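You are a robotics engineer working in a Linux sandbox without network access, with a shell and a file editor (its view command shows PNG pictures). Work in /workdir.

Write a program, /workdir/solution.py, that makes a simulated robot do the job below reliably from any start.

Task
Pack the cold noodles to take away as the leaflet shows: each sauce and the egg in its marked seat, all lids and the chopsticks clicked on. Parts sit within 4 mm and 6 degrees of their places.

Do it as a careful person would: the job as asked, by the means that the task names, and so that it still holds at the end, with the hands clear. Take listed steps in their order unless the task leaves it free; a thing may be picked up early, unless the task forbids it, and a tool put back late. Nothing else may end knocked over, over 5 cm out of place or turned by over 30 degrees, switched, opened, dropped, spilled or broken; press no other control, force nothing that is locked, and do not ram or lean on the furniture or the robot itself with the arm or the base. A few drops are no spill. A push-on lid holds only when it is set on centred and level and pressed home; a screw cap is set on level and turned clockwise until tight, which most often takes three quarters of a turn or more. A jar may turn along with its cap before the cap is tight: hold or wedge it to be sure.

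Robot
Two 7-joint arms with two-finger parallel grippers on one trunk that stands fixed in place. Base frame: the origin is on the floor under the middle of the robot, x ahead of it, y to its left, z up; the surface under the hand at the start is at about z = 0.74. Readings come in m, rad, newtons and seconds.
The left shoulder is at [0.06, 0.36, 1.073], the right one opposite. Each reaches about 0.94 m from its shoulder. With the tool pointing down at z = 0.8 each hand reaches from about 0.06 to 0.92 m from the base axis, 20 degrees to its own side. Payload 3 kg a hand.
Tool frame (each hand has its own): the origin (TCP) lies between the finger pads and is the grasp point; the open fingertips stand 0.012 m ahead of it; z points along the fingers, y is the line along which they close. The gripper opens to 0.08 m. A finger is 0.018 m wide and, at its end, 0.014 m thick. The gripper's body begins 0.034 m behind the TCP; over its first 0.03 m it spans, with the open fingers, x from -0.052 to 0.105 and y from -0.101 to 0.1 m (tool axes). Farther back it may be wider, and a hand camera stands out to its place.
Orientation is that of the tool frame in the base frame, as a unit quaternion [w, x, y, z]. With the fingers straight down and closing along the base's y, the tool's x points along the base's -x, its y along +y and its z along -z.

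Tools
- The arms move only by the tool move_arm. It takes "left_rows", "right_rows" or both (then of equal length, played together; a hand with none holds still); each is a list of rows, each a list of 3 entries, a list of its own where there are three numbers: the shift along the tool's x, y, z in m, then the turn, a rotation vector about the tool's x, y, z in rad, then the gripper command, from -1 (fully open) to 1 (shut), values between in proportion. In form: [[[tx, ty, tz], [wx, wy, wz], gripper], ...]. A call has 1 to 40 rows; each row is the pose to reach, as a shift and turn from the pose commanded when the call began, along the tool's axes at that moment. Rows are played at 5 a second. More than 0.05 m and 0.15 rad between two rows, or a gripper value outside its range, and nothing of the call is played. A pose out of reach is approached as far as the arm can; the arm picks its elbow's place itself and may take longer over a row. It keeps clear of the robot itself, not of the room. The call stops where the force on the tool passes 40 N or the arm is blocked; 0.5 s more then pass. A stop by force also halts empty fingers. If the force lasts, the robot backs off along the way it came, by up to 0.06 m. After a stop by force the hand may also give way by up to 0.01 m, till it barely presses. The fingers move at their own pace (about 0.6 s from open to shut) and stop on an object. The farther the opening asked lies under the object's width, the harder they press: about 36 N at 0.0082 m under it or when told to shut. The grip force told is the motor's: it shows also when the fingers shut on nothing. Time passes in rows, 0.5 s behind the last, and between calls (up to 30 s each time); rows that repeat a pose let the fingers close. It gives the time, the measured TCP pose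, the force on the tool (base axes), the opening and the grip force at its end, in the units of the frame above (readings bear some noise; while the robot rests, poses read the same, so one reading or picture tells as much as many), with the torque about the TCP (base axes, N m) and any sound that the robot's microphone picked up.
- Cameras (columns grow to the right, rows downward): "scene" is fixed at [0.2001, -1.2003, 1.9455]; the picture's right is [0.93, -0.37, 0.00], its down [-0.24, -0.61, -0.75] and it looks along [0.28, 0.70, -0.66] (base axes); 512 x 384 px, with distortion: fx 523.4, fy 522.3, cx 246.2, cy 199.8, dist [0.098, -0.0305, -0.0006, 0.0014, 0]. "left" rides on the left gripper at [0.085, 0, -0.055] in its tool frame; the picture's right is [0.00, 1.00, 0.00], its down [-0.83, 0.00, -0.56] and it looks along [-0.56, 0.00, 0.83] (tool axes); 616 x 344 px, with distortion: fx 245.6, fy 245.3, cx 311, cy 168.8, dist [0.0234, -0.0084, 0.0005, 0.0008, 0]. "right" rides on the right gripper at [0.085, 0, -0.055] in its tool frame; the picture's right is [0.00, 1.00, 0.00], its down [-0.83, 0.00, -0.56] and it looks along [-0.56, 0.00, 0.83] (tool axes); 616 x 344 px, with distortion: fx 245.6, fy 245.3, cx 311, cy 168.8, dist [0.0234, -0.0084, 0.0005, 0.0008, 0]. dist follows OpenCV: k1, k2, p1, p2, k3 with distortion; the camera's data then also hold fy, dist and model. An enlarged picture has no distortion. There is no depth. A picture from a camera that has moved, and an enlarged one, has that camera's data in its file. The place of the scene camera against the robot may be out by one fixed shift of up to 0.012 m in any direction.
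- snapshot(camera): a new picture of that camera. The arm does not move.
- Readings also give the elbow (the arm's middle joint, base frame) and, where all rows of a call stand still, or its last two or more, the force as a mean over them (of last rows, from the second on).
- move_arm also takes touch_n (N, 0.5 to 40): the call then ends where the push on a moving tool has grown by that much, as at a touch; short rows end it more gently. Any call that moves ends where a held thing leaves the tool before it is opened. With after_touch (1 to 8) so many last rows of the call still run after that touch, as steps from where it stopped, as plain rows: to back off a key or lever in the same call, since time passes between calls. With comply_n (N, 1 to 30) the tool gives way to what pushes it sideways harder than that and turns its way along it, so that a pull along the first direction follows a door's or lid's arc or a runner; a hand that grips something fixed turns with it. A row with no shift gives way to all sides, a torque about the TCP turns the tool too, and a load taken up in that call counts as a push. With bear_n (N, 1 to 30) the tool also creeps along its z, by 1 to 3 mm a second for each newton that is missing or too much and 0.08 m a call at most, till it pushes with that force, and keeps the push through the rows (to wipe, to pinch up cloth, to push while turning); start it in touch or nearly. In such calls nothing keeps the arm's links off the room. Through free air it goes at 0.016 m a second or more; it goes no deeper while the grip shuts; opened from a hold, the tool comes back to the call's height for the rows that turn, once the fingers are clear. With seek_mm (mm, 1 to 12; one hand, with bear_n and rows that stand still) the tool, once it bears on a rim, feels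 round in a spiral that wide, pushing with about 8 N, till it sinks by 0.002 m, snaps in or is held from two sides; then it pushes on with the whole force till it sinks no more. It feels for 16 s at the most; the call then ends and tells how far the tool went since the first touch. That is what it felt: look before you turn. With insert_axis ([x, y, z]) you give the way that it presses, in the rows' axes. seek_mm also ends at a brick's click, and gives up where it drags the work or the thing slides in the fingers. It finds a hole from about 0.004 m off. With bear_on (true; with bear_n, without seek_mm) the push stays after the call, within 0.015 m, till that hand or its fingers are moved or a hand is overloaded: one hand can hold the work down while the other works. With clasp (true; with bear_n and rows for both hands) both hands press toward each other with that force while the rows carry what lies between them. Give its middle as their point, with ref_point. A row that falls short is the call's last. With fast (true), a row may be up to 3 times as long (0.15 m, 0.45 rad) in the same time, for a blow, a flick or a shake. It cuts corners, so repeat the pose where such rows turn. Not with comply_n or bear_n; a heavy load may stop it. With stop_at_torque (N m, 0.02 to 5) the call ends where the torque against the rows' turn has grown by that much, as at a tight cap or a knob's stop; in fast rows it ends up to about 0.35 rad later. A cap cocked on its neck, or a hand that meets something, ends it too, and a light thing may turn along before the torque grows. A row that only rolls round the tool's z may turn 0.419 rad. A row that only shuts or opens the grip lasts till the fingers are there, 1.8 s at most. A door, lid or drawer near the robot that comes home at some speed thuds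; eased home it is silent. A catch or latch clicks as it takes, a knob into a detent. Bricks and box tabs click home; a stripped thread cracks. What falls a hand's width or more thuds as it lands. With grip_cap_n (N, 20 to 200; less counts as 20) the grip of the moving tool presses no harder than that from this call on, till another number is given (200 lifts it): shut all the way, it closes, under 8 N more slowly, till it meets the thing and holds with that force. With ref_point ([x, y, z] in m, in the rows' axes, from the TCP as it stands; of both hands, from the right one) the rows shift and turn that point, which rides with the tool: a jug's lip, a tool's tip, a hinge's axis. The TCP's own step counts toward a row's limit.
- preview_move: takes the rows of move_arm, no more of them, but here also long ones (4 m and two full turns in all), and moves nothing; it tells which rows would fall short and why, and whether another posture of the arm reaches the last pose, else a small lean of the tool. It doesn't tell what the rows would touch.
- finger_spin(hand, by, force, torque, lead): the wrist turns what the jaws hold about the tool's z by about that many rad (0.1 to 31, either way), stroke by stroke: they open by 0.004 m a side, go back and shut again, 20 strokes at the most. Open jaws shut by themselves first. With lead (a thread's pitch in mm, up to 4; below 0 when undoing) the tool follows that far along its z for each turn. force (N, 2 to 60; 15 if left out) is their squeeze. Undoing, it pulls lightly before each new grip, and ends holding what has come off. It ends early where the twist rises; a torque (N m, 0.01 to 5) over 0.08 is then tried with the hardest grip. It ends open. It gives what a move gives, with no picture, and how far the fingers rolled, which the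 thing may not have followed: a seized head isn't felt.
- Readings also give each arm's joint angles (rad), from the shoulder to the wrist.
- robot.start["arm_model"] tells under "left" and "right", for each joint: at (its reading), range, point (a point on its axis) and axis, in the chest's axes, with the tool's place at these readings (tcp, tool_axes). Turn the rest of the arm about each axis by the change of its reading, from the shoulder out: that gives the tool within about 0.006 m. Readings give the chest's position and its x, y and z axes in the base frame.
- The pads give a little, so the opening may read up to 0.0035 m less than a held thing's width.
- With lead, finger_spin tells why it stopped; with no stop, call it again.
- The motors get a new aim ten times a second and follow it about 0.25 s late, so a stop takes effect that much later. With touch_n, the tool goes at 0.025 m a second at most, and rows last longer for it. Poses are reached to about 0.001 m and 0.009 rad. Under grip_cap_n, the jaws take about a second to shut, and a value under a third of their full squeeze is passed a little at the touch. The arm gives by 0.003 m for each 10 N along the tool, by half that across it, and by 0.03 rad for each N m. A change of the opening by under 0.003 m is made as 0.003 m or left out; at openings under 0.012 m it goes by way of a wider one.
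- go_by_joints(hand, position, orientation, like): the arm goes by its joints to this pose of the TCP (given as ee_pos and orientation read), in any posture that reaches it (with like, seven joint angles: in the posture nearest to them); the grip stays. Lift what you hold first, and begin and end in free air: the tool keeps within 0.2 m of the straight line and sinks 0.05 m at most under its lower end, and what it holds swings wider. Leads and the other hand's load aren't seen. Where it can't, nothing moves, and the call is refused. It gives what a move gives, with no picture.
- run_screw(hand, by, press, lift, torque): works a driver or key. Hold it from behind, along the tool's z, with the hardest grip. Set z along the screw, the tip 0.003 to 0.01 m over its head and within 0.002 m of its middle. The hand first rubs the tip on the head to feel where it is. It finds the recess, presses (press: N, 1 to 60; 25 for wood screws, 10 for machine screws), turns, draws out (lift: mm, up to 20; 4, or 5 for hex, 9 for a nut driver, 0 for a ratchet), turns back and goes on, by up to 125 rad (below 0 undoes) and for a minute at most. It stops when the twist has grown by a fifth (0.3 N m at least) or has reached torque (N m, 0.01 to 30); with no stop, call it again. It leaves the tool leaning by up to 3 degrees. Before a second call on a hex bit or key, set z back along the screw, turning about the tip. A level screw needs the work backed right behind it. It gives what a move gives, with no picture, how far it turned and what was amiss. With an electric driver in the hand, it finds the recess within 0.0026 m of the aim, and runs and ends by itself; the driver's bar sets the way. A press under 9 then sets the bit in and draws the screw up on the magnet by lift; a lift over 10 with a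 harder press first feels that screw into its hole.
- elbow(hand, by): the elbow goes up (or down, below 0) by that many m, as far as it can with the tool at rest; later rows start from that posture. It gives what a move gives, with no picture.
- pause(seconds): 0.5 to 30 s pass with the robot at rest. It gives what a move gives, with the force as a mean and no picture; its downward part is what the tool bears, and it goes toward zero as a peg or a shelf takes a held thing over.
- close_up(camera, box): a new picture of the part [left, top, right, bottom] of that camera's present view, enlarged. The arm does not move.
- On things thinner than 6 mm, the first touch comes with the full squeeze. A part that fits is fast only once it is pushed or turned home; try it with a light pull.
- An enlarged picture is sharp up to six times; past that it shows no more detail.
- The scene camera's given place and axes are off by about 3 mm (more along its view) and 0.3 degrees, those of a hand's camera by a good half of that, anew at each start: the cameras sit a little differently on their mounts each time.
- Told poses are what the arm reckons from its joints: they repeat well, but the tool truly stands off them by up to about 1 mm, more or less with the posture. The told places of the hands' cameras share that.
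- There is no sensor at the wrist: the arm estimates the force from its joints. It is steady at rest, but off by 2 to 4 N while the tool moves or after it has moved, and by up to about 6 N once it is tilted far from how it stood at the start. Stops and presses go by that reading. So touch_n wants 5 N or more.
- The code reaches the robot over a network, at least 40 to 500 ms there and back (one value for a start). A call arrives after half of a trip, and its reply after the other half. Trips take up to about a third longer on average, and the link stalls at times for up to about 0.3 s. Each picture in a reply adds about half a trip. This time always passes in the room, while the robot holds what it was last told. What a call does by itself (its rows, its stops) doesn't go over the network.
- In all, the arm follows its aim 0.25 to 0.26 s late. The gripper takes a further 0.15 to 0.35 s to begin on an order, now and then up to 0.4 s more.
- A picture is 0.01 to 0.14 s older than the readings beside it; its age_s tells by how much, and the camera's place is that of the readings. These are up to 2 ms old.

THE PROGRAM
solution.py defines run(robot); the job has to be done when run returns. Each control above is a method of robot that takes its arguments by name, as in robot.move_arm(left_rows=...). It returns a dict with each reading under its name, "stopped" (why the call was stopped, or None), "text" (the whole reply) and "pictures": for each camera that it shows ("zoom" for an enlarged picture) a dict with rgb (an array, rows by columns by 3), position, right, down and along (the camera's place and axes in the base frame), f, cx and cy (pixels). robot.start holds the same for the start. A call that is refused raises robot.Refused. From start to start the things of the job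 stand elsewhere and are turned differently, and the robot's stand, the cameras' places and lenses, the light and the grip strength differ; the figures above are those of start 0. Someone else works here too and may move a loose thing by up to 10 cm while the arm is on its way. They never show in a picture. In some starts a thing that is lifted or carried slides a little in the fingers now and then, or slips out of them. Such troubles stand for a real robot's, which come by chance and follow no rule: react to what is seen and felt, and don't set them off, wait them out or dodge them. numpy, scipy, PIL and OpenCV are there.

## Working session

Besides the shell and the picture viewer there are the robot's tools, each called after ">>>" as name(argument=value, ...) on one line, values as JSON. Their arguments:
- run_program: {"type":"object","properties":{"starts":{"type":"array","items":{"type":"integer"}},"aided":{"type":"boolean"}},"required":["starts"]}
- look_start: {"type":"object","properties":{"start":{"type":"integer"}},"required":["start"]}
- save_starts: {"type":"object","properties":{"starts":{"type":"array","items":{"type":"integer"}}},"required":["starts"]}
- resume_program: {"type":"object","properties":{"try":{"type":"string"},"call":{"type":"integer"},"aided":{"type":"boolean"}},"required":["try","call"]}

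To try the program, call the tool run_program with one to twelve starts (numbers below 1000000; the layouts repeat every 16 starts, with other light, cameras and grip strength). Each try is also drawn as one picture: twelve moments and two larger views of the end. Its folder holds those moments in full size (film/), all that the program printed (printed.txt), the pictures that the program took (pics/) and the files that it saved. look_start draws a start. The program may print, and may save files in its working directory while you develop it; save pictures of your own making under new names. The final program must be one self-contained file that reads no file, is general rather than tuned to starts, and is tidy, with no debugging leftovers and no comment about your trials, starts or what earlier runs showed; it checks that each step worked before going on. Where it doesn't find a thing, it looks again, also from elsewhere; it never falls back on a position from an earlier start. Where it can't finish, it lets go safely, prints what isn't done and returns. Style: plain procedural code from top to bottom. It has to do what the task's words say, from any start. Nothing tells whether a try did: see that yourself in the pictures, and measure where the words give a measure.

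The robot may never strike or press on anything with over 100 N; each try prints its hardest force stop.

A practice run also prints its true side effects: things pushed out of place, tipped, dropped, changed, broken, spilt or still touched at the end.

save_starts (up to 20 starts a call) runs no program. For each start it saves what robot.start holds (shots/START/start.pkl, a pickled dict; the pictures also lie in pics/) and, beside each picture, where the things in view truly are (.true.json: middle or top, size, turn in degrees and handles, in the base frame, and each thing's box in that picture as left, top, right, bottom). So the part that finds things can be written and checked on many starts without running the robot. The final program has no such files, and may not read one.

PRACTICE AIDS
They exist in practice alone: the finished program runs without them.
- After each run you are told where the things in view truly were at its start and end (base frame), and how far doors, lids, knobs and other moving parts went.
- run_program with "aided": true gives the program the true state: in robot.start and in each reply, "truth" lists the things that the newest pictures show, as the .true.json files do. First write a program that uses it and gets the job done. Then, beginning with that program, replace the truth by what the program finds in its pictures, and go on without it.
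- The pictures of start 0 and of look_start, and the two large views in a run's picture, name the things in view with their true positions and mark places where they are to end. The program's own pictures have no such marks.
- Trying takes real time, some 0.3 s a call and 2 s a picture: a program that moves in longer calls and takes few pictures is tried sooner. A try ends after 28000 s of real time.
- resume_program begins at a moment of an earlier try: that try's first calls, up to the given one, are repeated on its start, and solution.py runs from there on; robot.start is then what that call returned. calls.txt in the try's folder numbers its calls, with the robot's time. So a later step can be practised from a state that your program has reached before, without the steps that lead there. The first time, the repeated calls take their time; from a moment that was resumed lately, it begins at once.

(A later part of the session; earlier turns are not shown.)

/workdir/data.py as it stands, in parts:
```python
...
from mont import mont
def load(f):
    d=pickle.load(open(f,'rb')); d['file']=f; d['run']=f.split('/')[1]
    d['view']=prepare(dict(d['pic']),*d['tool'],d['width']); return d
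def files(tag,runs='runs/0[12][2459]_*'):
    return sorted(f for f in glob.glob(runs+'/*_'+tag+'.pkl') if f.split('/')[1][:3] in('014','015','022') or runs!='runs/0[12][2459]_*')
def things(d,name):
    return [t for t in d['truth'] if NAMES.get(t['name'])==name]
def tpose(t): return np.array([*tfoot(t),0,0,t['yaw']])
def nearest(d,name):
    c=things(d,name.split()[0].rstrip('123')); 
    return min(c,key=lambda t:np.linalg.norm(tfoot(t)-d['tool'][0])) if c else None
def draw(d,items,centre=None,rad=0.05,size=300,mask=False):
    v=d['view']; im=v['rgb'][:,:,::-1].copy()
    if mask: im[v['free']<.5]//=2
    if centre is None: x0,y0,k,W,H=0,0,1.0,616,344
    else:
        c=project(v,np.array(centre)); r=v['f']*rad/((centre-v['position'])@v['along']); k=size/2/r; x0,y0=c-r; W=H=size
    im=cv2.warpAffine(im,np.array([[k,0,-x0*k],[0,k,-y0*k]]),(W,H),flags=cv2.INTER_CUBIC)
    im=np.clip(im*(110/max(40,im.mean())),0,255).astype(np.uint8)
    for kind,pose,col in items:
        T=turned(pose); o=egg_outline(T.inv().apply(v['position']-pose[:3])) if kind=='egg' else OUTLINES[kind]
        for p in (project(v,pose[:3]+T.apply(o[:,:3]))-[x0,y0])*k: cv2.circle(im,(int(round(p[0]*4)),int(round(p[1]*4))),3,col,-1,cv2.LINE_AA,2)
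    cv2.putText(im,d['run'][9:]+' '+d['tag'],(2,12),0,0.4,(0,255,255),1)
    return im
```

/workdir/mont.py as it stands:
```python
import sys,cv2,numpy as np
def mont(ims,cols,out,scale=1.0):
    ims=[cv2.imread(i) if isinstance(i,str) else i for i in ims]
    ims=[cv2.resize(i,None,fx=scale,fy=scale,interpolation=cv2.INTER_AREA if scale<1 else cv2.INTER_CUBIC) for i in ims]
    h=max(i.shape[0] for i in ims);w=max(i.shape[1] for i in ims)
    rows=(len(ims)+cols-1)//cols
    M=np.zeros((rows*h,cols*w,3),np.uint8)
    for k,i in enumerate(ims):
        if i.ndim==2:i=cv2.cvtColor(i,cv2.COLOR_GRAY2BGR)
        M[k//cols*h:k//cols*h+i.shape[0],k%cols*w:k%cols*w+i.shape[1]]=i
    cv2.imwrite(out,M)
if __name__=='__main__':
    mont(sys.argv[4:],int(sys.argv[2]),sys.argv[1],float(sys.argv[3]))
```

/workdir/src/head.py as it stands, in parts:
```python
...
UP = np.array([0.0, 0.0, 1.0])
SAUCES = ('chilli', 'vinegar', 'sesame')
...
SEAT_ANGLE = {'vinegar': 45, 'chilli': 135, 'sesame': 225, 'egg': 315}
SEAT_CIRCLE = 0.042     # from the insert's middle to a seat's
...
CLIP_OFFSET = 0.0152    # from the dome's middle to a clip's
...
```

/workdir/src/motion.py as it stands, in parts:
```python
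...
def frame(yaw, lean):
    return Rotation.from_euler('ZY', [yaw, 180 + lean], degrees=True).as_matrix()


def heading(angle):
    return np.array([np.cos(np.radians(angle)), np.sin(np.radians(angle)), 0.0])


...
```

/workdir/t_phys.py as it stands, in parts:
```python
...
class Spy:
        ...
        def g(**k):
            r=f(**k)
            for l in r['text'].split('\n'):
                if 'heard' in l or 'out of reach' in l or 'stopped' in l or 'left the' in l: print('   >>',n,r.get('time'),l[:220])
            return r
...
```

View /workdir/v/a.png

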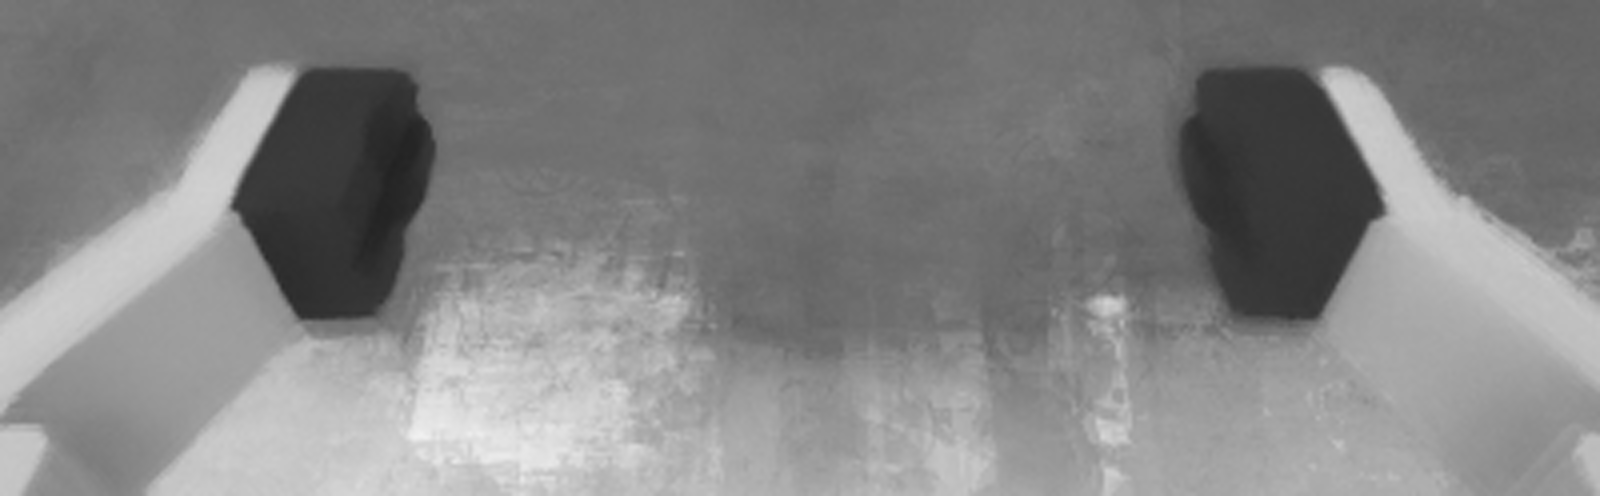

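```bash
cd /workdir && cp src/see.py v/see_old.py && cat > src/see.py <<'E'


# ---------------------------------------------------------------- measuring outlines in pictures
# An outline is a thing's sharp edges as rows of: point (3); the way the edge runs, anticlockwise as seen (3);
# and whether the inside is brighter (1), darker (-1) or either (0).
# A pose is the foot's place, the tilt as a level rotation vector, and the yaw (both in degrees).

def circle(radius, height, sign, middle=(0, 0, 0)):
    angles = np.linspace(0, 360, int(24 + 900 * radius), endpoint=False)
    return np.array([(*(middle + radius * heading(a) + height * UP), *heading(a + 90), sign) for a in angles])


def edges(corners, sign):
    rows = []
    for a, b in zip(np.array(corners[:-1]), np.array(corners[1:])):
        length = np.linalg.norm(b - a)
        for t in np.linspace(0.0015, length - 0.0015, int(5 + 250 * length)):
            rows.append((*(a + t * (b - a) / length), *((b - a) / length), sign))
    return np.array(rows)


def oblong(length, width, height, sign, aside=0):
    return edges([(x * length / 2, y * width / 2 + aside, height)
                  for x, y in ((1, -1), (1, 1), (-1, 1), (-1, -1), (1, -1))], sign)


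OUTLINES = {
    'bowl': np.vstack([circle(0.076, 0.062, 1), circle(0.073, 0.062, -1)]),
    'insert': np.vstack([circle(0.072, 0.004, 1)]
                        + [circle(radius, 0.016, sign, SEAT_CIRCLE * heading(angle))
                           for angle in SEAT_ANGLE.values() for radius, sign in ((0.025, 1), (0.022, -1))]),
    'cup': circle(0.0216, 0.024, 0),
    'lid': circle(0.0255, 0.0085, 0),
    'stand': np.vstack([circle(0.030, 0.004, 1), circle(0.027, 0.015, 1), circle(0.020, 0.015, -1)]),
    'dome': np.vstack([circle(0.073, 0.056, 0)]
                      + [oblong(0.032, 0.008, 0.070, 1, side * CLIP_OFFSET) for side in (-1, 1)]),
    'pack': oblong(0.19, 0.02, 0.01, 0),
}


def project(view, points):
    """The pixels at which a picture shows points of the base frame."""
    d = points - view['position']
    depth = np.maximum(d @ view['along'], 0.005)
    x, y = d @ view['right'] / depth, d @ view['down'] / depth
    k1, k2, p1, p2, k3 = view['dist']
    r2 = np.minimum(x * x + y * y, 2.5)
    scale = 1 + r2 * (k1 + r2 * (k2 + r2 * k3))
    return np.stack([view['f'] * (x * scale + 2 * p1 * x * y + p2 * (r2 + 2 * x * x)) + view['cx'],
                     view['fy'] * (y * scale + 2 * p2 * x * y + p1 * (r2 + 2 * y * y)) + view['cy']], axis=-1)


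def sample(image, pixels):
    return cv2.remap(image, pixels.astype(np.float32), None, cv2.INTER_LINEAR)


def hide(view, mask, points):
    """Clears the part of a mask that the points' hull covers."""
    hull = cv2.convexHull(np.clip(project(view, points), -2000, 2000).round().astype(np.int32))
    cv2.fillConvexPoly(mask, hull, 0)
    cv2.polylines(mask, [hull], True, 0, 5)


def prepare(view, p, axes, opening):
    """Adds a smoothed picture, its grain and the mask of what the fingers leave free."""
    view['image'] = cv2.GaussianBlur(view['rgb'].astype(np.float32), (0, 0), 0.8)
    view['grain'] = float(np.median(np.linalg.norm(np.diff(view['image'], axis=1), axis=2)))
    view['free'] = np.zeros(view['rgb'].shape[:2], np.float32)
    view['free'][3:-3, 3:-3] = 1
    for side in (-1, 1):
        finger = [(x, side * (opening / 2 + y), z) for x in (-0.01, 0.01)
                  for y, z in ((-0.001, 0.013), (0.015, 0.013), (-0.001, -0.012), (0.018, -0.008))]
        shank = [(x, side * (opening / 2 + y), z) for x in (-0.011, 0.011)
                 for y, z in ((0.002, -0.008), (0.018, -0.008), (0.034, -0.03), (0.034, -0.045), (0.002, -0.045))]
        hide(view, view['free'], p + np.array(finger) @ axes.T)
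        hide(view, view['free'], p + np.array(shank) @ axes.T)
    return view


def turned(pose):
    return Rotation.from_rotvec([*pose[3:5], 0], degrees=True) * Rotation.from_euler('z', pose[5], degrees=True)


EGG = [0.0205, 0.0235, 0.0235, 0.0305]


def egg_outline(view, pose):
    """The egg's rim as the camera sees it: a blunt and a pointed half of an ellipsoid."""
    eye = turned(pose).inv().apply(view['position'] - pose[:3]) - EGG[1] * UP
    rows = []
    for half, side in ((EGG[2], -1), (EGG[3], 1)):
        radii = np.array([EGG[0], EGG[0], half])
        sight = eye / radii
        first = np.cross(sight, [1.0, 0.1, 0.01])
        across = np.array([v / np.linalg.norm(v) for v in (first, np.cross(sight, first))])
        for angle in range(0, 360, 7):
            unit = sight / (sight @ sight) + np.sqrt(1 - 1 / (sight @ sight)) * heading(angle)[:2] @ across
            if unit[2] * side > 0:
                rows.append((*(unit * radii + EGG[1] * UP), *(heading(angle + 90)[:2] @ across * radii / half), 0))
    return np.array(rows)


def fit(view, outline, pose, slack, free, windows=(4, 3, 2, 1.5, 1.5)):
    """Moves an outline onto the picture's edges, held near the given pose by its six slacks.
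    Returns the pose and the share of the outline that then lies on an edge."""
    start, pose, slack = np.array(pose, float), np.array(pose, float), np.array(slack, float)
    for window in windows:
        points = pose[:3] + turned(pose).apply(outline[:, :3])
        pixels = project(view, points)
        normals = (project(view, points + 1e-4 * turned(pose).apply(outline[:, 3:6])) - pixels)[:, ::-1] * [-1, 1]
        normals /= np.linalg.norm(normals, axis=1)[:, None] + 1e-12
        seen = sample(free, pixels[:, None])[:, 0] > 0.99

        steps = np.arange(-window - 1, window + 1.1, 0.5)
        profile = sample(view['image'], pixels[:, None] + steps[:, None] * normals[:, None])
        fall = profile[:, :-2] - profile[:, 2:]
        signed = outline[:, 6:] * (fall @ [0.3, 0.6, 0.75])
        strength = np.where(outline[:, 6:] == 0, np.linalg.norm(fall, axis=2), signed) / view['grain']
        before, here, after = strength[:, :-2], strength[:, 1:-1], strength[:, 2:]
        merit = np.sqrt(np.maximum(here, 0)) * np.exp(-0.5 * (steps[2:-2] / window) ** 2)
        merit *= (here >= before) & (here > after) & (here > 2.5)
        best = np.arange(len(points)), merit.argmax(axis=1)
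        before, here, after = before[best], here[best], after[best]
        offset = steps[2:-2][best[1]] + 0.25 * (after - before) / np.maximum(2 * here - before - after, 1e-6)
        trust = seen * (merit[best] > 0) * np.clip(here / 8, 0, 1)

        slopes = []
        for nudge in np.diag(slack) * 0.01:
            moved = project(view, (pose + nudge)[:3] + turned(pose + nudge).apply(outline[:, :3]))
            slopes.append(((moved - pixels) * normals).sum(axis=1) / 0.01)
        slopes, drift = np.array(slopes).T, (pose - start) / np.maximum(slack, 1e-9)
        step = np.zeros(6)
        for spread in (window / 2, window / 3, window / 4):
            weight = 0.3 * trust / (1 + ((offset - slopes @ step) / spread) ** 2) ** 2
            step = np.linalg.solve(slopes.T @ (weight[:, None] * slopes) + np.eye(6),
                                   slopes.T @ (weight * offset) - drift)
        pose += step * slack
    on_edge = (trust > 0.4) & (np.abs(offset - slopes @ step) < 0.8)
    return pose, on_edge.sum() / max(seen.sum(), 0.4 * len(seen))


def search(view, outline, middle, span, yaws, free, count=1):
    """Slides a level outline over the view from above, up to span (x, y) from the middle.
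    Returns the best poses."""
    cell = np.clip((view['position'][2] - middle[2]) / 200, 0.0008, 0.002)
    border = int(np.hypot(outline[:, 0], outline[:, 1]).max() / cell) + 2
    half = (np.array(span) / cell).astype(int)
    xs, ys = (middle[k] + cell * np.arange(-half[k] - border, half[k] + border + 1) for k in (0, 1))
    score, seen = np.zeros((2, len(yaws), 2 * half[0] + 1, 2 * half[1] + 1), np.float32)
    for height in np.unique(outline[:, 2]):
        pixels = project(view, np.stack(np.meshgrid(xs, ys, [middle[2] + height], indexing='ij'), axis=-1)[:, :, 0])
        plan, shown = sample(view['image'], pixels), cv2.erode(sample(free, pixels), np.ones((3, 3)))
        gx, gy = (cv2.Sobel(plan, cv2.CV_32F, *order) / (8 * view['grain']) for order in ((0, 1), (1, 0)))
        xx, xy, yy = (cv2.GaussianBlur(g.sum(axis=2), (0, 0), 0.7) for g in (gx * gx, gx * gy, gy * gy))
        cosine, sine = shown * (xx - yy) / (xx + yy + 6), shown * 2 * xy / (xx + yy + 6)
        for k, yaw in enumerate(yaws):
            for row in outline[outline[:, 2] == height][::2]:
                i, j = border + np.round((row[0] * heading(yaw) + row[1] * heading(yaw + 90))[:2] / cell).astype(int)
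                part = np.s_[i:i + score.shape[1], j:j + score.shape[2]]
                twice = 2 * (np.radians(yaw) + np.arctan2(row[4], row[3]))
                score[k] -= np.float32(np.cos(twice)) * cosine[part] + np.float32(np.sin(twice)) * sine[part]
                seen[k] += shown[part]
    score /= np.maximum(seen, 0.3 * len(outline))
    found, top = [], score.max(axis=0)
    for _ in range(count):
        i, j = np.unravel_index(top.argmax(), top.shape)
        found.append(np.array([xs[i + border], ys[j + border], middle[2], 0, 0, yaws[score[:, i, j].argmax()]]))
        cv2.circle(top, (int(j), int(i)), int(0.015 / cell), -1, -1)
    return found


PAD = [(0.009, 0.0082, 0.012), (0.009, 0.0082, -0.005), (-0.009, 0.007, -0.005)]


def camera_shift(view, p, axes, opening):
    """How far a hand's camera sits off its told place (tool axes), from the border of the finger pads."""
    outline = np.vstack([edges([(x, side * (opening / 2 + y), z) for x, y, z in PAD[::-side]], -1)
                         for side in (-1, 1)])
    outline[:, :3], outline[:, 3:6] = outline[:, :3] @ axes.T, outline[:, 3:6] @ axes.T
    pose, share = fit(view, outline, [*p, 0, 0, 0], [0.004] * 3 + [0] * 3, np.ones_like(view['free']),
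                      (12, 10, 7, 4, 2, 1.5))
    return axes.T @ (p - pose[:3]), share
E
cat > e7.py <<'E'
from data import *
np.set_printoptions(suppress=True,linewidth=200)
V=[]
for s in range(16):
    st=pickle.load(open('shots/%d/start.pkl'%s,'rb'))
    for h in('left','right'):
        w,x,y,z=st[h+'_orientation']; A=Rotation.from_quat([x,y,z,w]).as_matrix(); p=np.array(st[h+'_ee_pos'])
        V.append((prepare(dict(st['pictures'][h]),p,A,.08),p,A,st[h+'_grip_width']))
def ray(v,A,px):
    K=np.array([[v['f'],0,v['cx']],[0,v['fy'],v['cy']],[0,0,1]]); u=cv2.undistortPoints(np.array(px,float).reshape(-1,1,2),K,np.array(v['dist'],float))[:,0]
    return (u[:,:1]*v['right']+u[:,1:]*v['down']+v['along'])@A
v,p,A,o=V[0]; c=np.array([.085,0,-.055])
for P in ([(300,72),(234,208),(245,218),(300,318)],[(1316,72),(1384,210),(1372,222),(1316,318)]):
    r=ray(v,A,np.array(P)/4+[110-.375,220-.375]); a=c+r*((.009-c[0])/r[:,:1]); b=c+r*((a[1,2]-c[2])/r[:,2:]); print((a[:2]*1000).round(1).tolist(),(b[2:]*1000).round(1).tolist())
R=np.array([[*(sh*1000),q] for sh,q in (camera_shift(*v) for v in V)]); print(R.round(2)); print(R.mean(0),R.std(0))
for f in sorted(glob.glob('runs/022_start6/*.pkl'))[:16]:
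    d=load(f); print(d['tag'],d['hand'],(d['tool'][1].T@(d['pic']['position']-d['tool'][0])).round(4),d['width'],np.round(camera_shift(d['view'],*d['tool'],d['width'])[0]*1000,1))
E
python e7.py
```

```text
[[9.0, -49.1, 9.4], [9.0, -48.5, -5.0]] [[7.6, -48.0, -5.0], [-8.5, -47.9, -5.0]]
[[9.0, 49.4, 9.3], [9.0, 48.7, -5.3]] [[7.3, 48.3, -5.3], [-8.1, 47.9, -5.3]]
[[-5.21 -0.61  4.84  0.75]
 [-3.01 -1.75  2.49  0.72]
 [-2.07  0.5   0.35  0.72]
 [-1.67  0.14 -1.75  0.75]
 [-0.79 -0.56  1.14  0.75]
 [ 0.16 -0.6  -2.41  0.78]
 [-0.6  -0.24 -1.34  0.75]
 [-2.7  -0.3   0.    0.19]
 [-1.64 -0.48  2.14  0.78]
 [ 0.79 -0.38  0.55  0.42]
 [-5.56  0.78  2.32  0.72]
 [-0.96  0.1   1.2   0.78]
 [ 0.08  2.18 -2.28  0.64]
 [-2.24 -1.23  0.13  0.69]
 [-1.13 -0.93  1.04  0.75]
 [-3.46 -0.38  2.23  0.69]
 [-4.92  0.54  0.81  0.64]
 [ 0.41  0.14  0.77  0.78]
 [-2.77 -0.51  1.5   0.75]
 [-1.74  0.97  0.73  0.67]
 [-0.03 -0.42  0.75  0.67]
 [ 3.31  0.05 -0.51  0.5 ]
 [-2.76 -2.48  2.27  0.75]
 [-3.14  0.87  2.85  0.72]
 [-0.29  0.28 -0.39  0.75]
 [-1.98  0.39  3.02  0.69]
 [-0.45 -0.93 -1.67  0.78]
 [-1.79 -0.43  3.08  0.67]
 [-1.52  1.34 -2.74  0.75]
 [-3.11 -0.47  2.41  0.72]
 [ 0.43  0.46 -0.9   0.78]
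 [ 0.03  0.83  0.44  0.69]]
[-1.57329847 -0.09841467  0.72232713  0.69357639] [1.84571152 0.88984857 1.78570911 0.11815445]
survey0 left [ 0.0847 -0.0014 -0.0546] 0.0 [ 1.1  2.6 -3.9]
survey1 left [ 0.0846  0.001  -0.0549] 0.0 [ 1.2 -0.3 -3.7]
survey0 right [ 0.0851  0.0004 -0.0553] 0.0 [-1.2 -0.9 -2.1]
survey1 right [ 0.0856 -0.0007 -0.0554] 0.0 [-1.3  0.  -2.2]
hover_insert left [ 0.0838  0.0009 -0.0553] 0.0574 [ 0.5  0.1 -1.5]
hover_insert left [ 0.0837  0.0009 -0.0552] 0.0574 [ 0.8  0.1 -1.3]
near_insert left [ 0.0843  0.0007 -0.0549] 0.0574 [ 0.2  0.3 -1.7]
held_insert left [ 0.0842  0.0007 -0.055 ] 0.0438 [-0.1  0.2 -1.8]
put_insert left [ 0.084   0.0009 -0.0551] 0.0539 [ 0.5  0.2 -2. ]
hover_chilli right [ 0.0846 -0.0005 -0.0561] 0.0642 [-2.3 -0.1  0.6]
near_chilli right [ 0.0848 -0.0004 -0.0562] 0.0642 [-2.6 -0.3  0.6]
held_chilli right [ 0.0851 -0.0009 -0.0559] 0.0453 [-3.3  0.3  0.7]
put_chilli right [ 0.0849 -0.0008 -0.0559] 0.0524 [-2.7  0.1  0.5]
hover_vinegar right [ 0.0844 -0.0008 -0.0555] 0.0642 [-2.1  0.1  0.1]
near_vinegar right [ 0.0849 -0.0003 -0.0561] 0.0642 [-2.6 -0.3  0.8]
held_vinegar right [ 0.0842 -0.0004 -0.0557] 0.0449 [-2.4 -0.4  0.3]
```

```bash
cd /workdir && python - <<'E'
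s=open('src/see.py').read()
i=s.index('PAD = [')
s=s[:i]+'''PAD = [[(0.009, 0.0092, 0.0094), (0.009, 0.0086, -0.005)], [(0.0075, 0.0081, -0.005), (-0.0083, 0.0079, -0.005)]]


def camera_mount(view, p, axes, opening):
    """Where a hand's camera sits in the tool frame, from the border of the finger pads."""
    outline = np.vstack([edges([axes @ (x, side * (opening / 2 + y), z) for x, y, z in border[::-side]], -1)
                         for side in (-1, 1) for border in PAD])
    pose, share = fit(view, outline, [*p, 0, 0, 0], [0.004] * 3 + [0] * 3, np.ones_like(view['free']),
                      (12, 12, 9, 6, 4, 2, 1.5))
    return axes.T @ (view['position'] - pose[:3]), share
'''
open('src/see.py','w').write(s)
E
cat > e7.py <<'E'
from data import *
np.set_printoptions(suppress=True,linewidth=200)
V=[]
for s in range(16):
    st=pickle.load(open('shots/%d/start.pkl'%s,'rb'))
    for h in('left','right'):
        w,x,y,z=st[h+'_orientation']; A=Rotation.from_quat([x,y,z,w]).as_matrix(); p=np.array(st[h+'_ee_pos'])
        V.append((prepare(dict(st['pictures'][h]),p,A,.08),p,A,st[h+'_grip_width']))
N=np.array([.085,0,-.055])
R=np.array([[*((sh-N)*1000),q] for sh,q in (camera_mount(*v) for v in V)]); print(R.round(2)); print(R.mean(0),R.std(0))
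M={}
for run in sorted(set(f.split('/')[1] for f in files('survey0'))):
    L={'left':[],'right':[]}
    for f in sorted(glob.glob('runs/%s/*.pkl'%run)):
        if not any(k in f for k in('hover','near','prepress')): continue
        d=load(f)
        if d['width']>.05:
            m,q=camera_mount(d['view'],*d['tool'],d['width']); L[d['hand']].append([*(m-N)*1000,q])
    for h in L:
        s=int(run.split('start')[1]); a=np.array(L[h])
        if len(a)==0: continue
        print(run,h,len(a),np.median(a,0).round(2),a.std(0).round(2),R[2*s+(h=='right')].round(2) if s<16 else '')
        M[run,h]=N+(R[2*s+(h=='right'),:3] if s<16 else np.median(a,0)[:3])/1000
pickle.dump(M,open('v/mounts.pkl','wb'))
E
python e7.py
```

```text
[[-3.19 -0.03  4.87  0.94]
 [-2.59 -2.15  1.71  1.  ]
 [-0.13 -0.11  0.44  0.94]
 [-0.68  0.47 -2.55  0.91]
 [-0.71 -0.31  1.14  0.91]
 [ 2.03 -0.87 -3.55  1.  ]
 [ 0.5   0.39 -1.7   0.88]
 [-2.28 -1.02  4.75  0.88]
 [-0.48  0.43  2.26  0.97]
 [-2.55  1.98  2.44  0.84]
 [-3.07  0.34  2.55  0.78]
 [-0.67  0.29  0.43  0.94]
 [ 1.02  0.93 -2.67  0.91]
 [-1.2  -0.61 -1.    0.94]
 [-0.78 -0.29  0.97  0.97]
 [-1.97 -0.74  1.16  0.97]
 [-2.79  0.69  0.71  0.91]
 [ 0.74  0.25  0.01  0.97]
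 [-1.88  0.55  1.68  0.94]
 [-0.42  0.35 -0.6   0.94]
 [ 0.61  0.49  0.58  0.94]
 [ 4.54 -0.16 -1.67  0.5 ]
 [-0.78 -2.18  2.38  0.91]
 [-2.64  0.51  2.1   0.94]
 [-0.14  1.3  -0.79  0.97]
 [-0.47 -0.07  2.05  0.91]
 [-0.45 -0.54 -1.53  1.  ]
 [ 0.11 -0.91  1.72  0.94]
 [-0.38  0.3  -2.46  0.91]
 [-1.69  0.44  1.74  0.91]
 [ 0.36  0.14 -0.83  0.91]
 [ 1.88  0.84 -0.83  0.97]]
[-0.63009798  0.02131514  0.48462626  0.91503906] [1.6393573  0.84997877 2.02200321 0.0870785 ]
014_start3 left 4 [ 0.3   0.47 -1.86  0.94] [0.21 0.1  0.06 0.03] [ 0.5   0.39 -1.7   0.88]
014_start3 right 7 [-2.38 -0.77  4.61  0.88] [0.14 0.11 0.13 0.02] [-2.28 -1.02  4.75  0.88]
015_start1 left 9 [-0.55 -0.07  0.28  0.97] [0.11 0.09 0.1  0.03] [-0.13 -0.11  0.44  0.94]
015_start1 right 5 [-0.91  0.46 -2.59  1.  ] [0.12 0.19 0.06 0.01] [-0.68  0.47 -2.55  0.91]
015_start12 left 10 [-0.15  1.05 -0.49  0.94] [0.21 0.13 0.16 0.03] [-0.14  1.3  -0.79  0.97]
015_start12 right 5 [-0.35 -0.16  2.21  0.97] [0.12 0.14 0.08 0.01] [-0.47 -0.07  2.05  0.91]
015_start2 left 10 [-0.89 -0.29  1.21  0.91] [0.1  0.1  0.07 0.03] [-0.71 -0.31  1.14  0.91]
015_start2 right 6 [ 1.84 -0.76 -3.57  0.97] [0.1  0.12 0.04 0.02] [ 2.03 -0.87 -3.55  1.  ]
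015_start4 left 9 [-0.79 -0.13  2.24  0.91] [0.15 0.17 0.08 0.03] [-0.48  0.43  2.26  0.97]
015_start4 right 6 [-2.84  1.8   2.32  0.97] [0.09 0.11 0.04 0.02] [-2.55  1.98  2.44  0.84]
015_start5 left 7 [-3.27  0.61  2.45  0.91] [0.11 0.05 0.08 0.04] [-3.07  0.34  2.55  0.78]
015_start5 right 5 [-0.46  0.28  0.33  0.97] [0.09 0.11 0.08 0.03] [-0.67  0.29  0.43  0.94]
015_start8 left 8 [-3.27  0.43  0.54  0.92] [0.17 0.15 0.13 0.04] [-2.79  0.69  0.71  0.91]
015_start8 right 6 [ 0.45  0.04 -0.18  0.97] [0.17 0.05 0.14 0.06] [0.74 0.25 0.01 0.97]
022_start10 left 13 [0.46 0.43 0.79 0.94] [0.17 0.09 0.07 0.02] [0.61 0.49 0.58 0.94]
022_start10 right 9 [ 5.94 -0.37 -2.32  0.62] [0.73 0.17 0.42 0.14] [ 4.54 -0.16 -1.67  0.5 ]
022_start11 left 15 [-0.85 -2.08  2.64  0.91] [0.11 0.15 0.08 0.04] [-0.78 -2.18  2.38  0.91]
022_start11 right 7 [-2.49  0.44  2.27  0.94] [0.11 0.12 0.08 0.03] [-2.64  0.51  2.1   0.94]
022_start13 left 11 [-0.42 -0.66 -1.51  0.97] [0.14 0.08 0.06 0.01] [-0.45 -0.54 -1.53  1.  ]
022_start13 right 11 [ 0.09 -1.02  1.57  0.97] [0.1  0.12 0.07 0.01] [ 0.11 -0.91  1.72  0.94]
022_start14 left 13 [-0.77  0.18 -2.68  0.94] [0.16 0.12 0.11 0.02] [-0.38  0.3  -2.46  0.91]
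022_start14 right 11 [-1.73  0.42  1.48  0.94] [0.15 0.09 0.11 0.03] [-1.69  0.44  1.74  0.91]
022_start15 left 13 [ 0.28  0.26 -0.72  0.94] [0.09 0.08 0.08 0.02] [ 0.36  0.14 -0.83  0.91]
022_start15 right 11 [ 1.9   0.82 -0.67  0.97] [0.14 0.1  0.09 0.02] [ 1.88  0.84 -0.83  0.97]
022_start16 left 15 [-0.37 -0.75 -0.89  0.94] [0.16 0.11 0.1  0.02] 
022_start16 right 12 [-0.76  1.14 -0.32  0.97] [0.07 0.1  0.08 0.02] 
022_start19 left 10 [-4.35  0.57  4.8   0.92] [0.1  0.07 0.1  0.05] 
022_start19 right 13 [ 0.58 -1.44 -0.18  0.97] [0.13 0.1  0.12 0.03] 
022_start6 left 12 [ 0.73  0.84 -2.36  0.94] [0.17 0.1  0.14 0.04] [ 1.02  0.93 -2.67  0.91]
022_start6 right 11 [-1.29 -0.64 -0.83  0.94] [0.13 0.16 0.07 0.04] [-1.2  -0.61 -1.    0.94]
022_start7 left 15 [-0.86 -0.45  0.96  0.91] [0.09 0.09 0.11 0.02] [-0.78 -0.29  0.97  0.97]
022_start7 right 9 [-2.01 -0.83  1.05  0.97] [0.15 0.08 0.11 0.03] [-1.97 -0.74  1.16  0.97]
022_start9 left 14 [-2.15  0.34  1.84  0.91] [0.16 0.13 0.12 0.03] [-1.88  0.55  1.68  0.94]
022_start9 right 9 [-0.82  0.   -0.49  1.  ] [0.09 0.07 0.1  0.02] [-0.42  0.35 -0.6   0.94]
```

```bash
cd /workdir && python - <<'E'
s=open('src/see.py').read()
i=s.index("    pose, share = fit(view, outline, [*p, 0, 0, 0]")
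s=s[:i]+'''    fits = [fit(view, outline, [*(p + depth * view['along']), 0, 0, 0], [0.003] * 3 + [0] * 3,
                np.ones_like(view['free']), (9, 9, 6, 4, 2, 1.5)) for depth in (0, -0.004, 0.004, -0.008, 0.008)]
    pose, share = max(fits, key=lambda result: result[1])
    return axes.T @ (view['position'] - pose[:3]), share
'''
open('src/see.py','w').write(s)
s=open('data.py').read()
s=s.replace("d['view']=prepare(dict(d['pic']),*d['tool'],d['width']); return d","""v=dict(d['pic'])
    if cal and (d['run'],d['hand']) in MOUNTS: v['position']=d['tool'][0]+d['tool'][1]@MOUNTS[d['run'],d['hand']]
    d['view']=prepare(v,*d['tool'],d['width']); return d""").replace("def load(f):","MOUNTS=pickle.load(open('v/mounts.pkl','rb'))\ndef load(f,cal=True):")
s=s.replace("egg_outline(T.inv().apply(v['position']-pose[:3]))","egg_outline(v,pose)")
open('data.py','w').write(s)
E
sed -i 's/d=load(f)$/d=load(f,False)/' e7.py && python e7.py | grep -E 'start10|^\[-0' ; cat > e5.py <<'E'
from data import *
np.set_printoptions(suppress=True,linewidth=200)
for f in files('survey0'):
    d=load(f); E=[]; v=d['view']
    for kind,names,yaws in (('bowl',['bowl'],[0]),('insert',['insert'],0),('dome',['dome'],0),('cup',SAUCES,[0]),('lid',['lid'],[0])):
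        for n in names:
            for t in things(d,n):
                p0=tpose(t)
                p=search(v,OUTLINES[kind],p0[:3],(.012,.012),[p0[5]],v['free'])[0]
                p,q=fit(v,OUTLINES[kind],p,(.003,.003,0,0,0,3),v['free'])
                E.append((p-p0)[:2]*1000)
    E=np.array(E); print(d['run'],d['hand'],E.mean(0).round(1),E[:,0].round(0),E[:,1].round(0))
E
python e5.py
```

```text
[-0.85193038 -0.10288343  0.62817561  0.93945312] [1.3839062  1.12771025 2.02697224 0.04054793]
022_start10 left 13 [0.47 0.41 0.79 0.97] [0.19 0.09 0.08 0.03] [0.56 0.49 0.58 0.94]
022_start10 right 9 [ 6.04 -0.32 -2.51  0.66] [4.51 1.33 3.11 0.13] [-1.72 -4.24  2.77  0.91]
014_start3 left [0.4 0.3] [ 2.  1. -0.  0. -0.  0.  0.  0. -0.] [-1. -0. -1.  0.  1.  0.  0.  1.  2.]
014_start3 right [-2.5 -1.9] [-3. -3. -7. -2. -1. -2. -2. -1. -1.] [-3. -4. -5. -0. -0. -1. -2. -1. -1.]
015_start1 left [-0.1 -1. ] [-0.  0. -1. -0.  0.  0. -0.  0.  0.] [-0. -2. -3. -1. -1. -1. -0. -0. -0.]
015_start1 right [-0.5  0.7] [ 0. -0. -1. -1. -1. -0. -1. -0. -1.] [ 1. -0. -1.  0.  2.  0.  1.  1.  1.]
015_start12 left [ 0.1 -2. ] [-1.  1. -2. -0.  1.  1.  0. -0.  0.] [-1. -4. -4. -1. -2. -2. -2. -1. -1.]
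015_start12 right [-0.3  0. ] [ 1. -1. -2. -1.  0.  1. -0. -0. -0.] [ 1. -2. -1.  0.  0.  0. -0.  1.  1.]
015_start2 left [-0.7  0.2] [-1.  1. -1.  0. -2.  0. -1. -1. -2.] [ 0. -1. -2.  0.  1. -0.  1.  1.  2.]
015_start2 right [-1.5 -1.4] [-2. -2. -5. -0. -1. -1. -1. -1. -1.] [-1. -3. -4. -1. -1. -1. -1. -1. -0.]
015_start4 left [ 0.7 -1.3] [-1. -0. -2.  2.  2.  2.  1.  1.  1.] [-1. -2. -3. -1. -2. -1. -0. -1. -1.]
015_start4 right [-0.4 -1.4] [-1.  0. -0. -1.  3. -0. -0. -1. -2.] [-1. -1. -4. -0. -5. -1.  0. -0. -0.]
015_start5 left [-0.6 -0.1] [-0.  2.  2. -1. -2. -1. -1. -2. -2.] [-1. -0. -2.  0.  0. -1.  0.  1.  2.]
015_start5 right [-0.3  0.2] [ 0. -1. -2.  1.  0. -0. -0. -0.  0.] [ 1. -2. -2.  1.  2.  0. -0.  0.  1.]
015_start8 left [-0.5 -1.6] [-1. -0. -2.  0. -0. -0. -0. -0. -1.] [-2. -3. -4. -1. -2. -1. -1. -1. -1.]
015_start8 right [ 0.8 -1.4] [ 0.  2.  2.  1.  0.  1.  0.  0. -0.] [-2. -2. -3. -1. -2. -1. -1. -1. -0.]
022_start10 left [-0.8 -1.6] [-2. -0. -3.  0. -0. -0. -1. -1. -0.] [-1. -2. -4. -1. -2. -1. -1. -1. -1.]
022_start10 right [ 0.5 -0.1] [-1. -1. -2.  1.  5.  1.  0.  0.  1.] [ 0. -1. -1.  0. -3.  1.  1.  0.  1.]
022_start11 left [-2.5  0.7] [-3. -2. -4. -2. -4. -2. -2. -2. -2.] [ 1. -1. -2.  1.  3.  1.  1.  1.  1.]
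022_start11 right [-1.2  1.6] [-1. -1. -3. -0. -2. -0. -1. -1. -1.] [ 2.  1. -0.  2.  3.  1.  2.  2.  2.]
022_start13 left [ 0.  -2.4] [-1.  0. -2.  0.  1.  1. -0.  1.  0.] [-2. -2. -3. -2. -2. -2. -2. -2. -3.]
022_start13 right [0.4 0.8] [ 1.  1.  1. -0. -1.  1.  0.  0. -0.] [ 1.  1. -0.  1.  1.  0.  1.  1.  2.]
022_start14 left [ 0.4 -0.3] [ 1.  1.  1.  0. -1.  1. -0. -0. -0.] [-0. -1. -2.  0. -0. -0.  0. -0.  1.]
022_start14 right [-0.1 -0.5] [-0. -0. -1.  0. -0.  1. -0. -0. -0.] [-1. -1. -2.  0. -0.  0. -0. -0.  0.]
022_start15 left [ 0.3 -0.9] [ 0.  1.  0.  0.  0.  1.  0.  1. -1.] [-1. -1. -3. -1. -1. -1. -0. -0.  0.]
022_start15 right [ 0.4 -0.6] [ 0.  1.  1. -0.  1.  1.  0.  0. -1.] [-1. -1. -2. -0. -2. -0.  0. -0.  0.]
022_start16 left [-0.8  0.3] [-2. -2. -3. -1. -0. -0. -0.  0.  0.] [-0. -1. -4.  2.  2.  0.  1.  1.  2.]
022_start16 right [-1.9 -2. ] [-2. -1. -3. -2. -2. -2. -1. -2. -2.] [-2. -3. -7. -1. -1. -2. -1. -1. -1.]
022_start19 left [-0.4  0.9] [-1. -0. -3. -0.  1.  0. -0.  0.  1.] [ 1.  0. -1.  2.  2.  2.  1.  1.  2.]
022_start19 right [-1.7  0.9] [-2. -1. -4. -2. -1. -1. -1. -1. -0.] [-0. -0. -1.  2.  2.  2.  0.  1.  2.]
022_start6 left [-1.1  0.3] [-0. -1. -2. -1. -1. -0. -1. -1. -1.] [ 1. -1. -1.  0.  1.  0.  0.  1.  1.]
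022_start6 right [-0.9  0.9] [-1. -1. -1. -1. -1. -0. -1. -1. -1.] [ 1.  1. -0.  1.  2.  1.  1.  1.  2.]
022_start7 left [-0.6 -1.1] [-1.  0. -1. -1. -1.  1. -0. -1. -1.] [-1. -2. -3. -1. -1. -1. -1. -0. -1.]
022_start7 right [-0.1 -0.2] [-0. -2. -3.  1.  1.  1.  0.  0.  1.] [ 1. -1. -1.  1.  0.  0. -1. -0. -0.]
022_start9 left [-0.2 -3.4] [-0.  1. -1. -0.  0.  0. -0. -0. -1.] [-3. -4. -6. -3. -4. -3. -2. -3. -4.]
022_start9 right [ 0.3 -0.6] [ 0.  1. -0.  0.  1.  1.  0.  0.  0.] [ 0. -1. -3. -1. -1.  0.  0. -0. -0.]
```

```bash
cd /workdir && python - <<'E'
s=open('src/see.py').read()
i=s.index("    fits = [fit(view, outline")
s=s[:i]+'''    fits = [fit(view, outline, [*(p + 0.004 * (np.array(corner) - 1)), 0, 0, 0], [0.003] * 3 + [0] * 3,
                np.ones_like(view['free']), (8, 6, 4, 2, 1.5)) for corner in np.ndindex(3, 3, 3)]
    pose, share = max(fits, key=lambda result: result[1])
    return axes.T @ (view['position'] - pose[:3]), share
'''
open('src/see.py','w').write(s)
E
time python e7.py | grep -E 'start10|^\[-0' ; cat > e2.py <<'E'
from data import *
# residuals of fits against truth, in the hand's level axes (back, side, up)
def meas(d,t,kind,slack,outline=None,free=None):
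    v=d['view']; p0=tpose(t); sl=list(slack); free=v['free'] if free is None else free
    if kind not in('insert','dome','pack'): sl[5]=0
    o=outline if outline is not None else egg_outline(v,p0) if kind=='egg' else OUTLINES[kind]
    p=p0 if kind=='egg' else search(v,o,p0[:3],(.004,.004),[p0[5]],free)[0]
    return fit(v,o,p,sl,free,(6,4,3,2,1.5))
def resid(tag,name,kind,slack=(.004,.004,.003,0,0,3),show=False,outline=None):
    E=[];ims=[]
    for f in files(tag):
        d=load(f); t=nearest(d,name)
        if t is None or t['tilt']>3 or d['run']=='022_start16' and int(f.split('/')[2][:3])>28: continue
        p,q=meas(d,t,kind,slack,outline); p0=tpose(t)
        y=d['arm']['yaw']; e=(p-p0)
        E.append([e[:3]@heading(y)*1000,e[:3]@heading(y+90)*1000,e[2]*1000,np.hypot(*e[3:5]),e[5],q])
        if show: ims.append((q,draw(d,[(kind,p,(0,255,0))],np.array(t['centre']),show)))
    E=np.array(E); print('%-14s %-8s n=%d mean'%(tag,name,len(E)),E.mean(0).round(2),'sd',E.std(0).round(2),'qmin %.2f'%E[:,5].min())
    return [i for q,i in sorted(ims,key=lambda r:r[0])]
np.set_printoptions(suppress=True,linewidth=200)
if __name__=='__main__':
    for tag,name,kind in (('hover_insert','insert','insert'),('held_insert','insert','insert'),('held_insert','bowl','bowl'),('put_insert','insert','insert'),('put_insert','bowl','bowl'),('held_chilli','insert','insert'),('held_chilli','bowl','bowl'),
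      ('hover_chilli','chilli','cup'),('hover_vinegar','vinegar','cup'),('hover_sesame','sesame','cup'),('held_chilli','chilli','cup'),('held_vinegar','vinegar','cup'),('held_sesame','sesame','cup'),
      ('held_lid1','chilli','cup'),('held_lid2','vinegar','cup'),('held_lid3','sesame','cup'),('hover_lid*','lid','lid'),('held_lid*','lid','lid'),('put_lid*','lid','lid'),('hover_egg','egg','egg'),('held_egg','egg','egg'),('put_egg','egg','egg'),
      ('hover_dome','dome','dome'),('held_dome','dome','dome'),('held_dome','bowl','bowl'),('held_pack','dome','dome'),('hover_pack','pack','pack'),('held_pack','pack','pack')):
        resid(tag,name,kind)
E
python e2.py
```

```text
[-0.86751015 -0.09964907  0.61607451  0.94335938] [1.40890062 1.13379845 2.03021543 0.03940281]
022_start10 left 13 [0.45 0.43 0.73 0.97] [0.19 0.09 0.08 0.02] [0.55 0.48 0.59 1.  ]
022_start10 right 9 [-1.87 -4.44  2.95  0.97] [0.14 0.11 0.13 0.02] [-1.83 -4.25  2.75  0.91]
hover_insert   insert   n=21 mean [ 0.43 -0.05 -0.91  0.   -0.04  0.96] sd [0.82 0.8  0.37 0.   0.27 0.01] qmin 0.94
held_insert    insert   n=17 mean [ 0.27  0.03 -0.88  0.   -0.1   0.86] sd [0.61 0.48 0.48 0.   0.24 0.03] qmin 0.79
held_insert    bowl     n=17 mean [ 2.18  0.07 -0.74  0.    0.    0.32] sd [2.   0.64 0.41 0.   0.   0.14] qmin 0.12
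put_insert     insert   n=17 mean [ 0.15  0.06 -0.99  0.   -0.08  0.94] sd [0.59 0.48 0.51 0.   0.22 0.01] qmin 0.92
put_insert     bowl     n=17 mean [ 0.18 -0.04 -0.93  0.    0.    0.98] sd [0.39 0.56 0.52 0.   0.   0.01] qmin 0.97
held_chilli    insert   n=17 mean [ 0.16 -0.04 -0.88  0.   -0.07  0.75] sd [0.53 0.35 0.44 0.   0.16 0.04] qmin 0.67
held_chilli    bowl     n=17 mean [ 0.17 -0.06 -0.85  0.    0.    0.93] sd [0.56 0.49 0.42 0.   0.   0.07] qmin 0.84
hover_chilli   chilli   n=19 mean [-0.35 -0.09 -0.05  0.    0.    0.81] sd [0.71 0.43 0.5  0.   0.   0.09] qmin 0.70
hover_vinegar  vinegar  n=17 mean [ 0.05  0.12 -0.29  0.    0.    0.77] sd [0.51 0.47 0.36 0.   0.   0.1 ] qmin 0.49
hover_sesame   sesame   n=20 mean [ 0.23  0.01 -0.17  0.    0.    0.92] sd [0.9  0.47 0.42 0.   0.   0.05] qmin 0.79
held_chilli    chilli   n=17 mean [ 0.54  0.08 -0.82  0.    0.    0.69] sd [0.88 0.59 0.59 0.   0.   0.14] qmin 0.35
held_vinegar   vinegar  n=17 mean [ 0.3   0.22 -1.11  0.    0.    0.79] sd [0.66 0.51 0.48 0.   0.   0.16] qmin 0.30
held_sesame    sesame   n=18 mean [ 0.93  0.02 -1.28  0.    0.    0.76] sd [0.86 0.7  0.57 0.   0.   0.09] qmin 0.61
held_lid1      chilli   n=17 mean [ 0.42 -0.06 -0.55  0.    0.    0.95] sd [0.7  0.64 0.75 0.   0.   0.07] qmin 0.72
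held_lid2      vinegar  n=17 mean [ 0.16  0.15 -0.51  0.    0.    0.89] sd [0.58 0.56 0.78 0.   0.   0.12] qmin 0.56
held_lid3      sesame   n=16 mean [-0.11 -0.27  1.12  0.    0.    0.82] sd [0.58 0.5  1.04 0.   0.   0.06] qmin 0.74
hover_lid*     lid      n=51 mean [ 0.31 -0.05 -0.03  0.    0.    0.87] sd [1.04 0.52 0.95 0.   0.   0.06] qmin 0.67
held_lid*      lid      n=50 mean [ 0.09  0.05 -0.61  0.    0.    0.77] sd [1.81 0.69 1.28 0.   0.   0.11] qmin 0.45
put_lid*       lid      n=49 mean [-1.48 -0.04 -0.12  0.    0.    0.69] sd [1.01 0.61 0.96 0.   0.   0.14] qmin 0.30
hover_egg      egg      n=17 mean [-1.29 -0.08 -0.75  0.    0.    0.76] sd [0.87 0.44 0.91 0.   0.   0.1 ] qmin 0.65
held_egg       egg      n=16 mean [ 0.66 -0.17 -1.41  0.    0.    0.73] sd [0.7  0.46 0.66 0.   0.   0.09] qmin 0.59
put_egg        egg      n=15 mean [-0.09 -0.13 -0.99  0.    0.    0.8 ] sd [0.66 0.63 0.88 0.   0.   0.07] qmin 0.67
hover_dome     dome     n=16 mean [ 0.68 -0.06 -2.23  0.   -0.1   0.67] sd [0.73 0.34 0.43 0.   0.21 0.06] qmin 0.58
held_dome      dome     n=15 mean [ 0.31  0.19 -1.58  0.    0.37  0.5 ] sd [0.85 0.45 0.56 0.   0.85 0.11] qmin 0.27
held_dome      bowl     n=15 mean [ 0.35 -0.12 -0.9   0.    0.    0.9 ] sd [0.62 0.61 0.38 0.   0.   0.05] qmin 0.78
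held_pack      dome     n=10 mean [ 0.03 -0.33 -1.67  0.   -0.49  0.45] sd [0.5  0.47 0.83 0.   0.75 0.09] qmin 0.28
hover_pack     pack     n=10 mean [-0.23 -0.09 -1.69  0.    0.09  0.96] sd [0.39 0.44 0.23 0.   0.31 0.03] qmin 0.89
held_pack      pack     n=10 mean [-0.2   0.07 -1.17  0.   -0.18  0.5 ] sd [1.63 0.94 1.21 0.   0.57 0.11] qmin 0.26
real	0m33.566s
user	0m33.312s
sys	0m0.444s
```

```bash
cd /workdir && sed -i 's/^PAD = .*/PAD = [[(0.009, 0.0098, 0.0094), (0.009, 0.0092, -0.005)], [(0.0075, 0.0087, -0.005), (-0.0083, 0.0085, -0.005)]]/' src/see.py && python e7.py | grep -E '^\[ ?-?0.*\] \[' ; cat > m3.py <<'E'
from e2 import *
resid('put_insert','bowl','bowl')
ims=[]
for tag in('near_lid*','held_lid*','prepress_lid*'):
    I=resid(tag,'lid','lid',show=.032); ims+=I[:3]+I[len(I)//2:len(I)//2+2]+I[-1:]
mont(ims,6,'v/a.png')
E
python m3.py
```

```text
[ 0.02491703 -0.09826588 -0.0028779   0.95214844] [1.41650353 1.15043416 2.05400027 0.04132833]
put_insert     bowl     n=17 mean [-0.47 -0.04  0.    0.    0.    0.98] sd [0.45 0.57 0.48 0.   0.   0.01] qmin 0.97
near_lid*      lid      n=29 mean [-0.02 -0.1   0.37  0.    0.    0.86] sd [0.88 0.54 1.17 0.   0.   0.07] qmin 0.74
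held_lid*      lid      n=50 mean [ 0.01 -0.04 -0.28  0.    0.    0.8 ] sd [1.53 0.66 1.05 0.   0.   0.09] qmin 0.56
prepress_lid*  lid      n=46 mean [-1.68 -0.11 -0.23  0.    0.    0.71] sd [1.69 0.79 0.65 0.   0.   0.1 ] qmin 0.48
```

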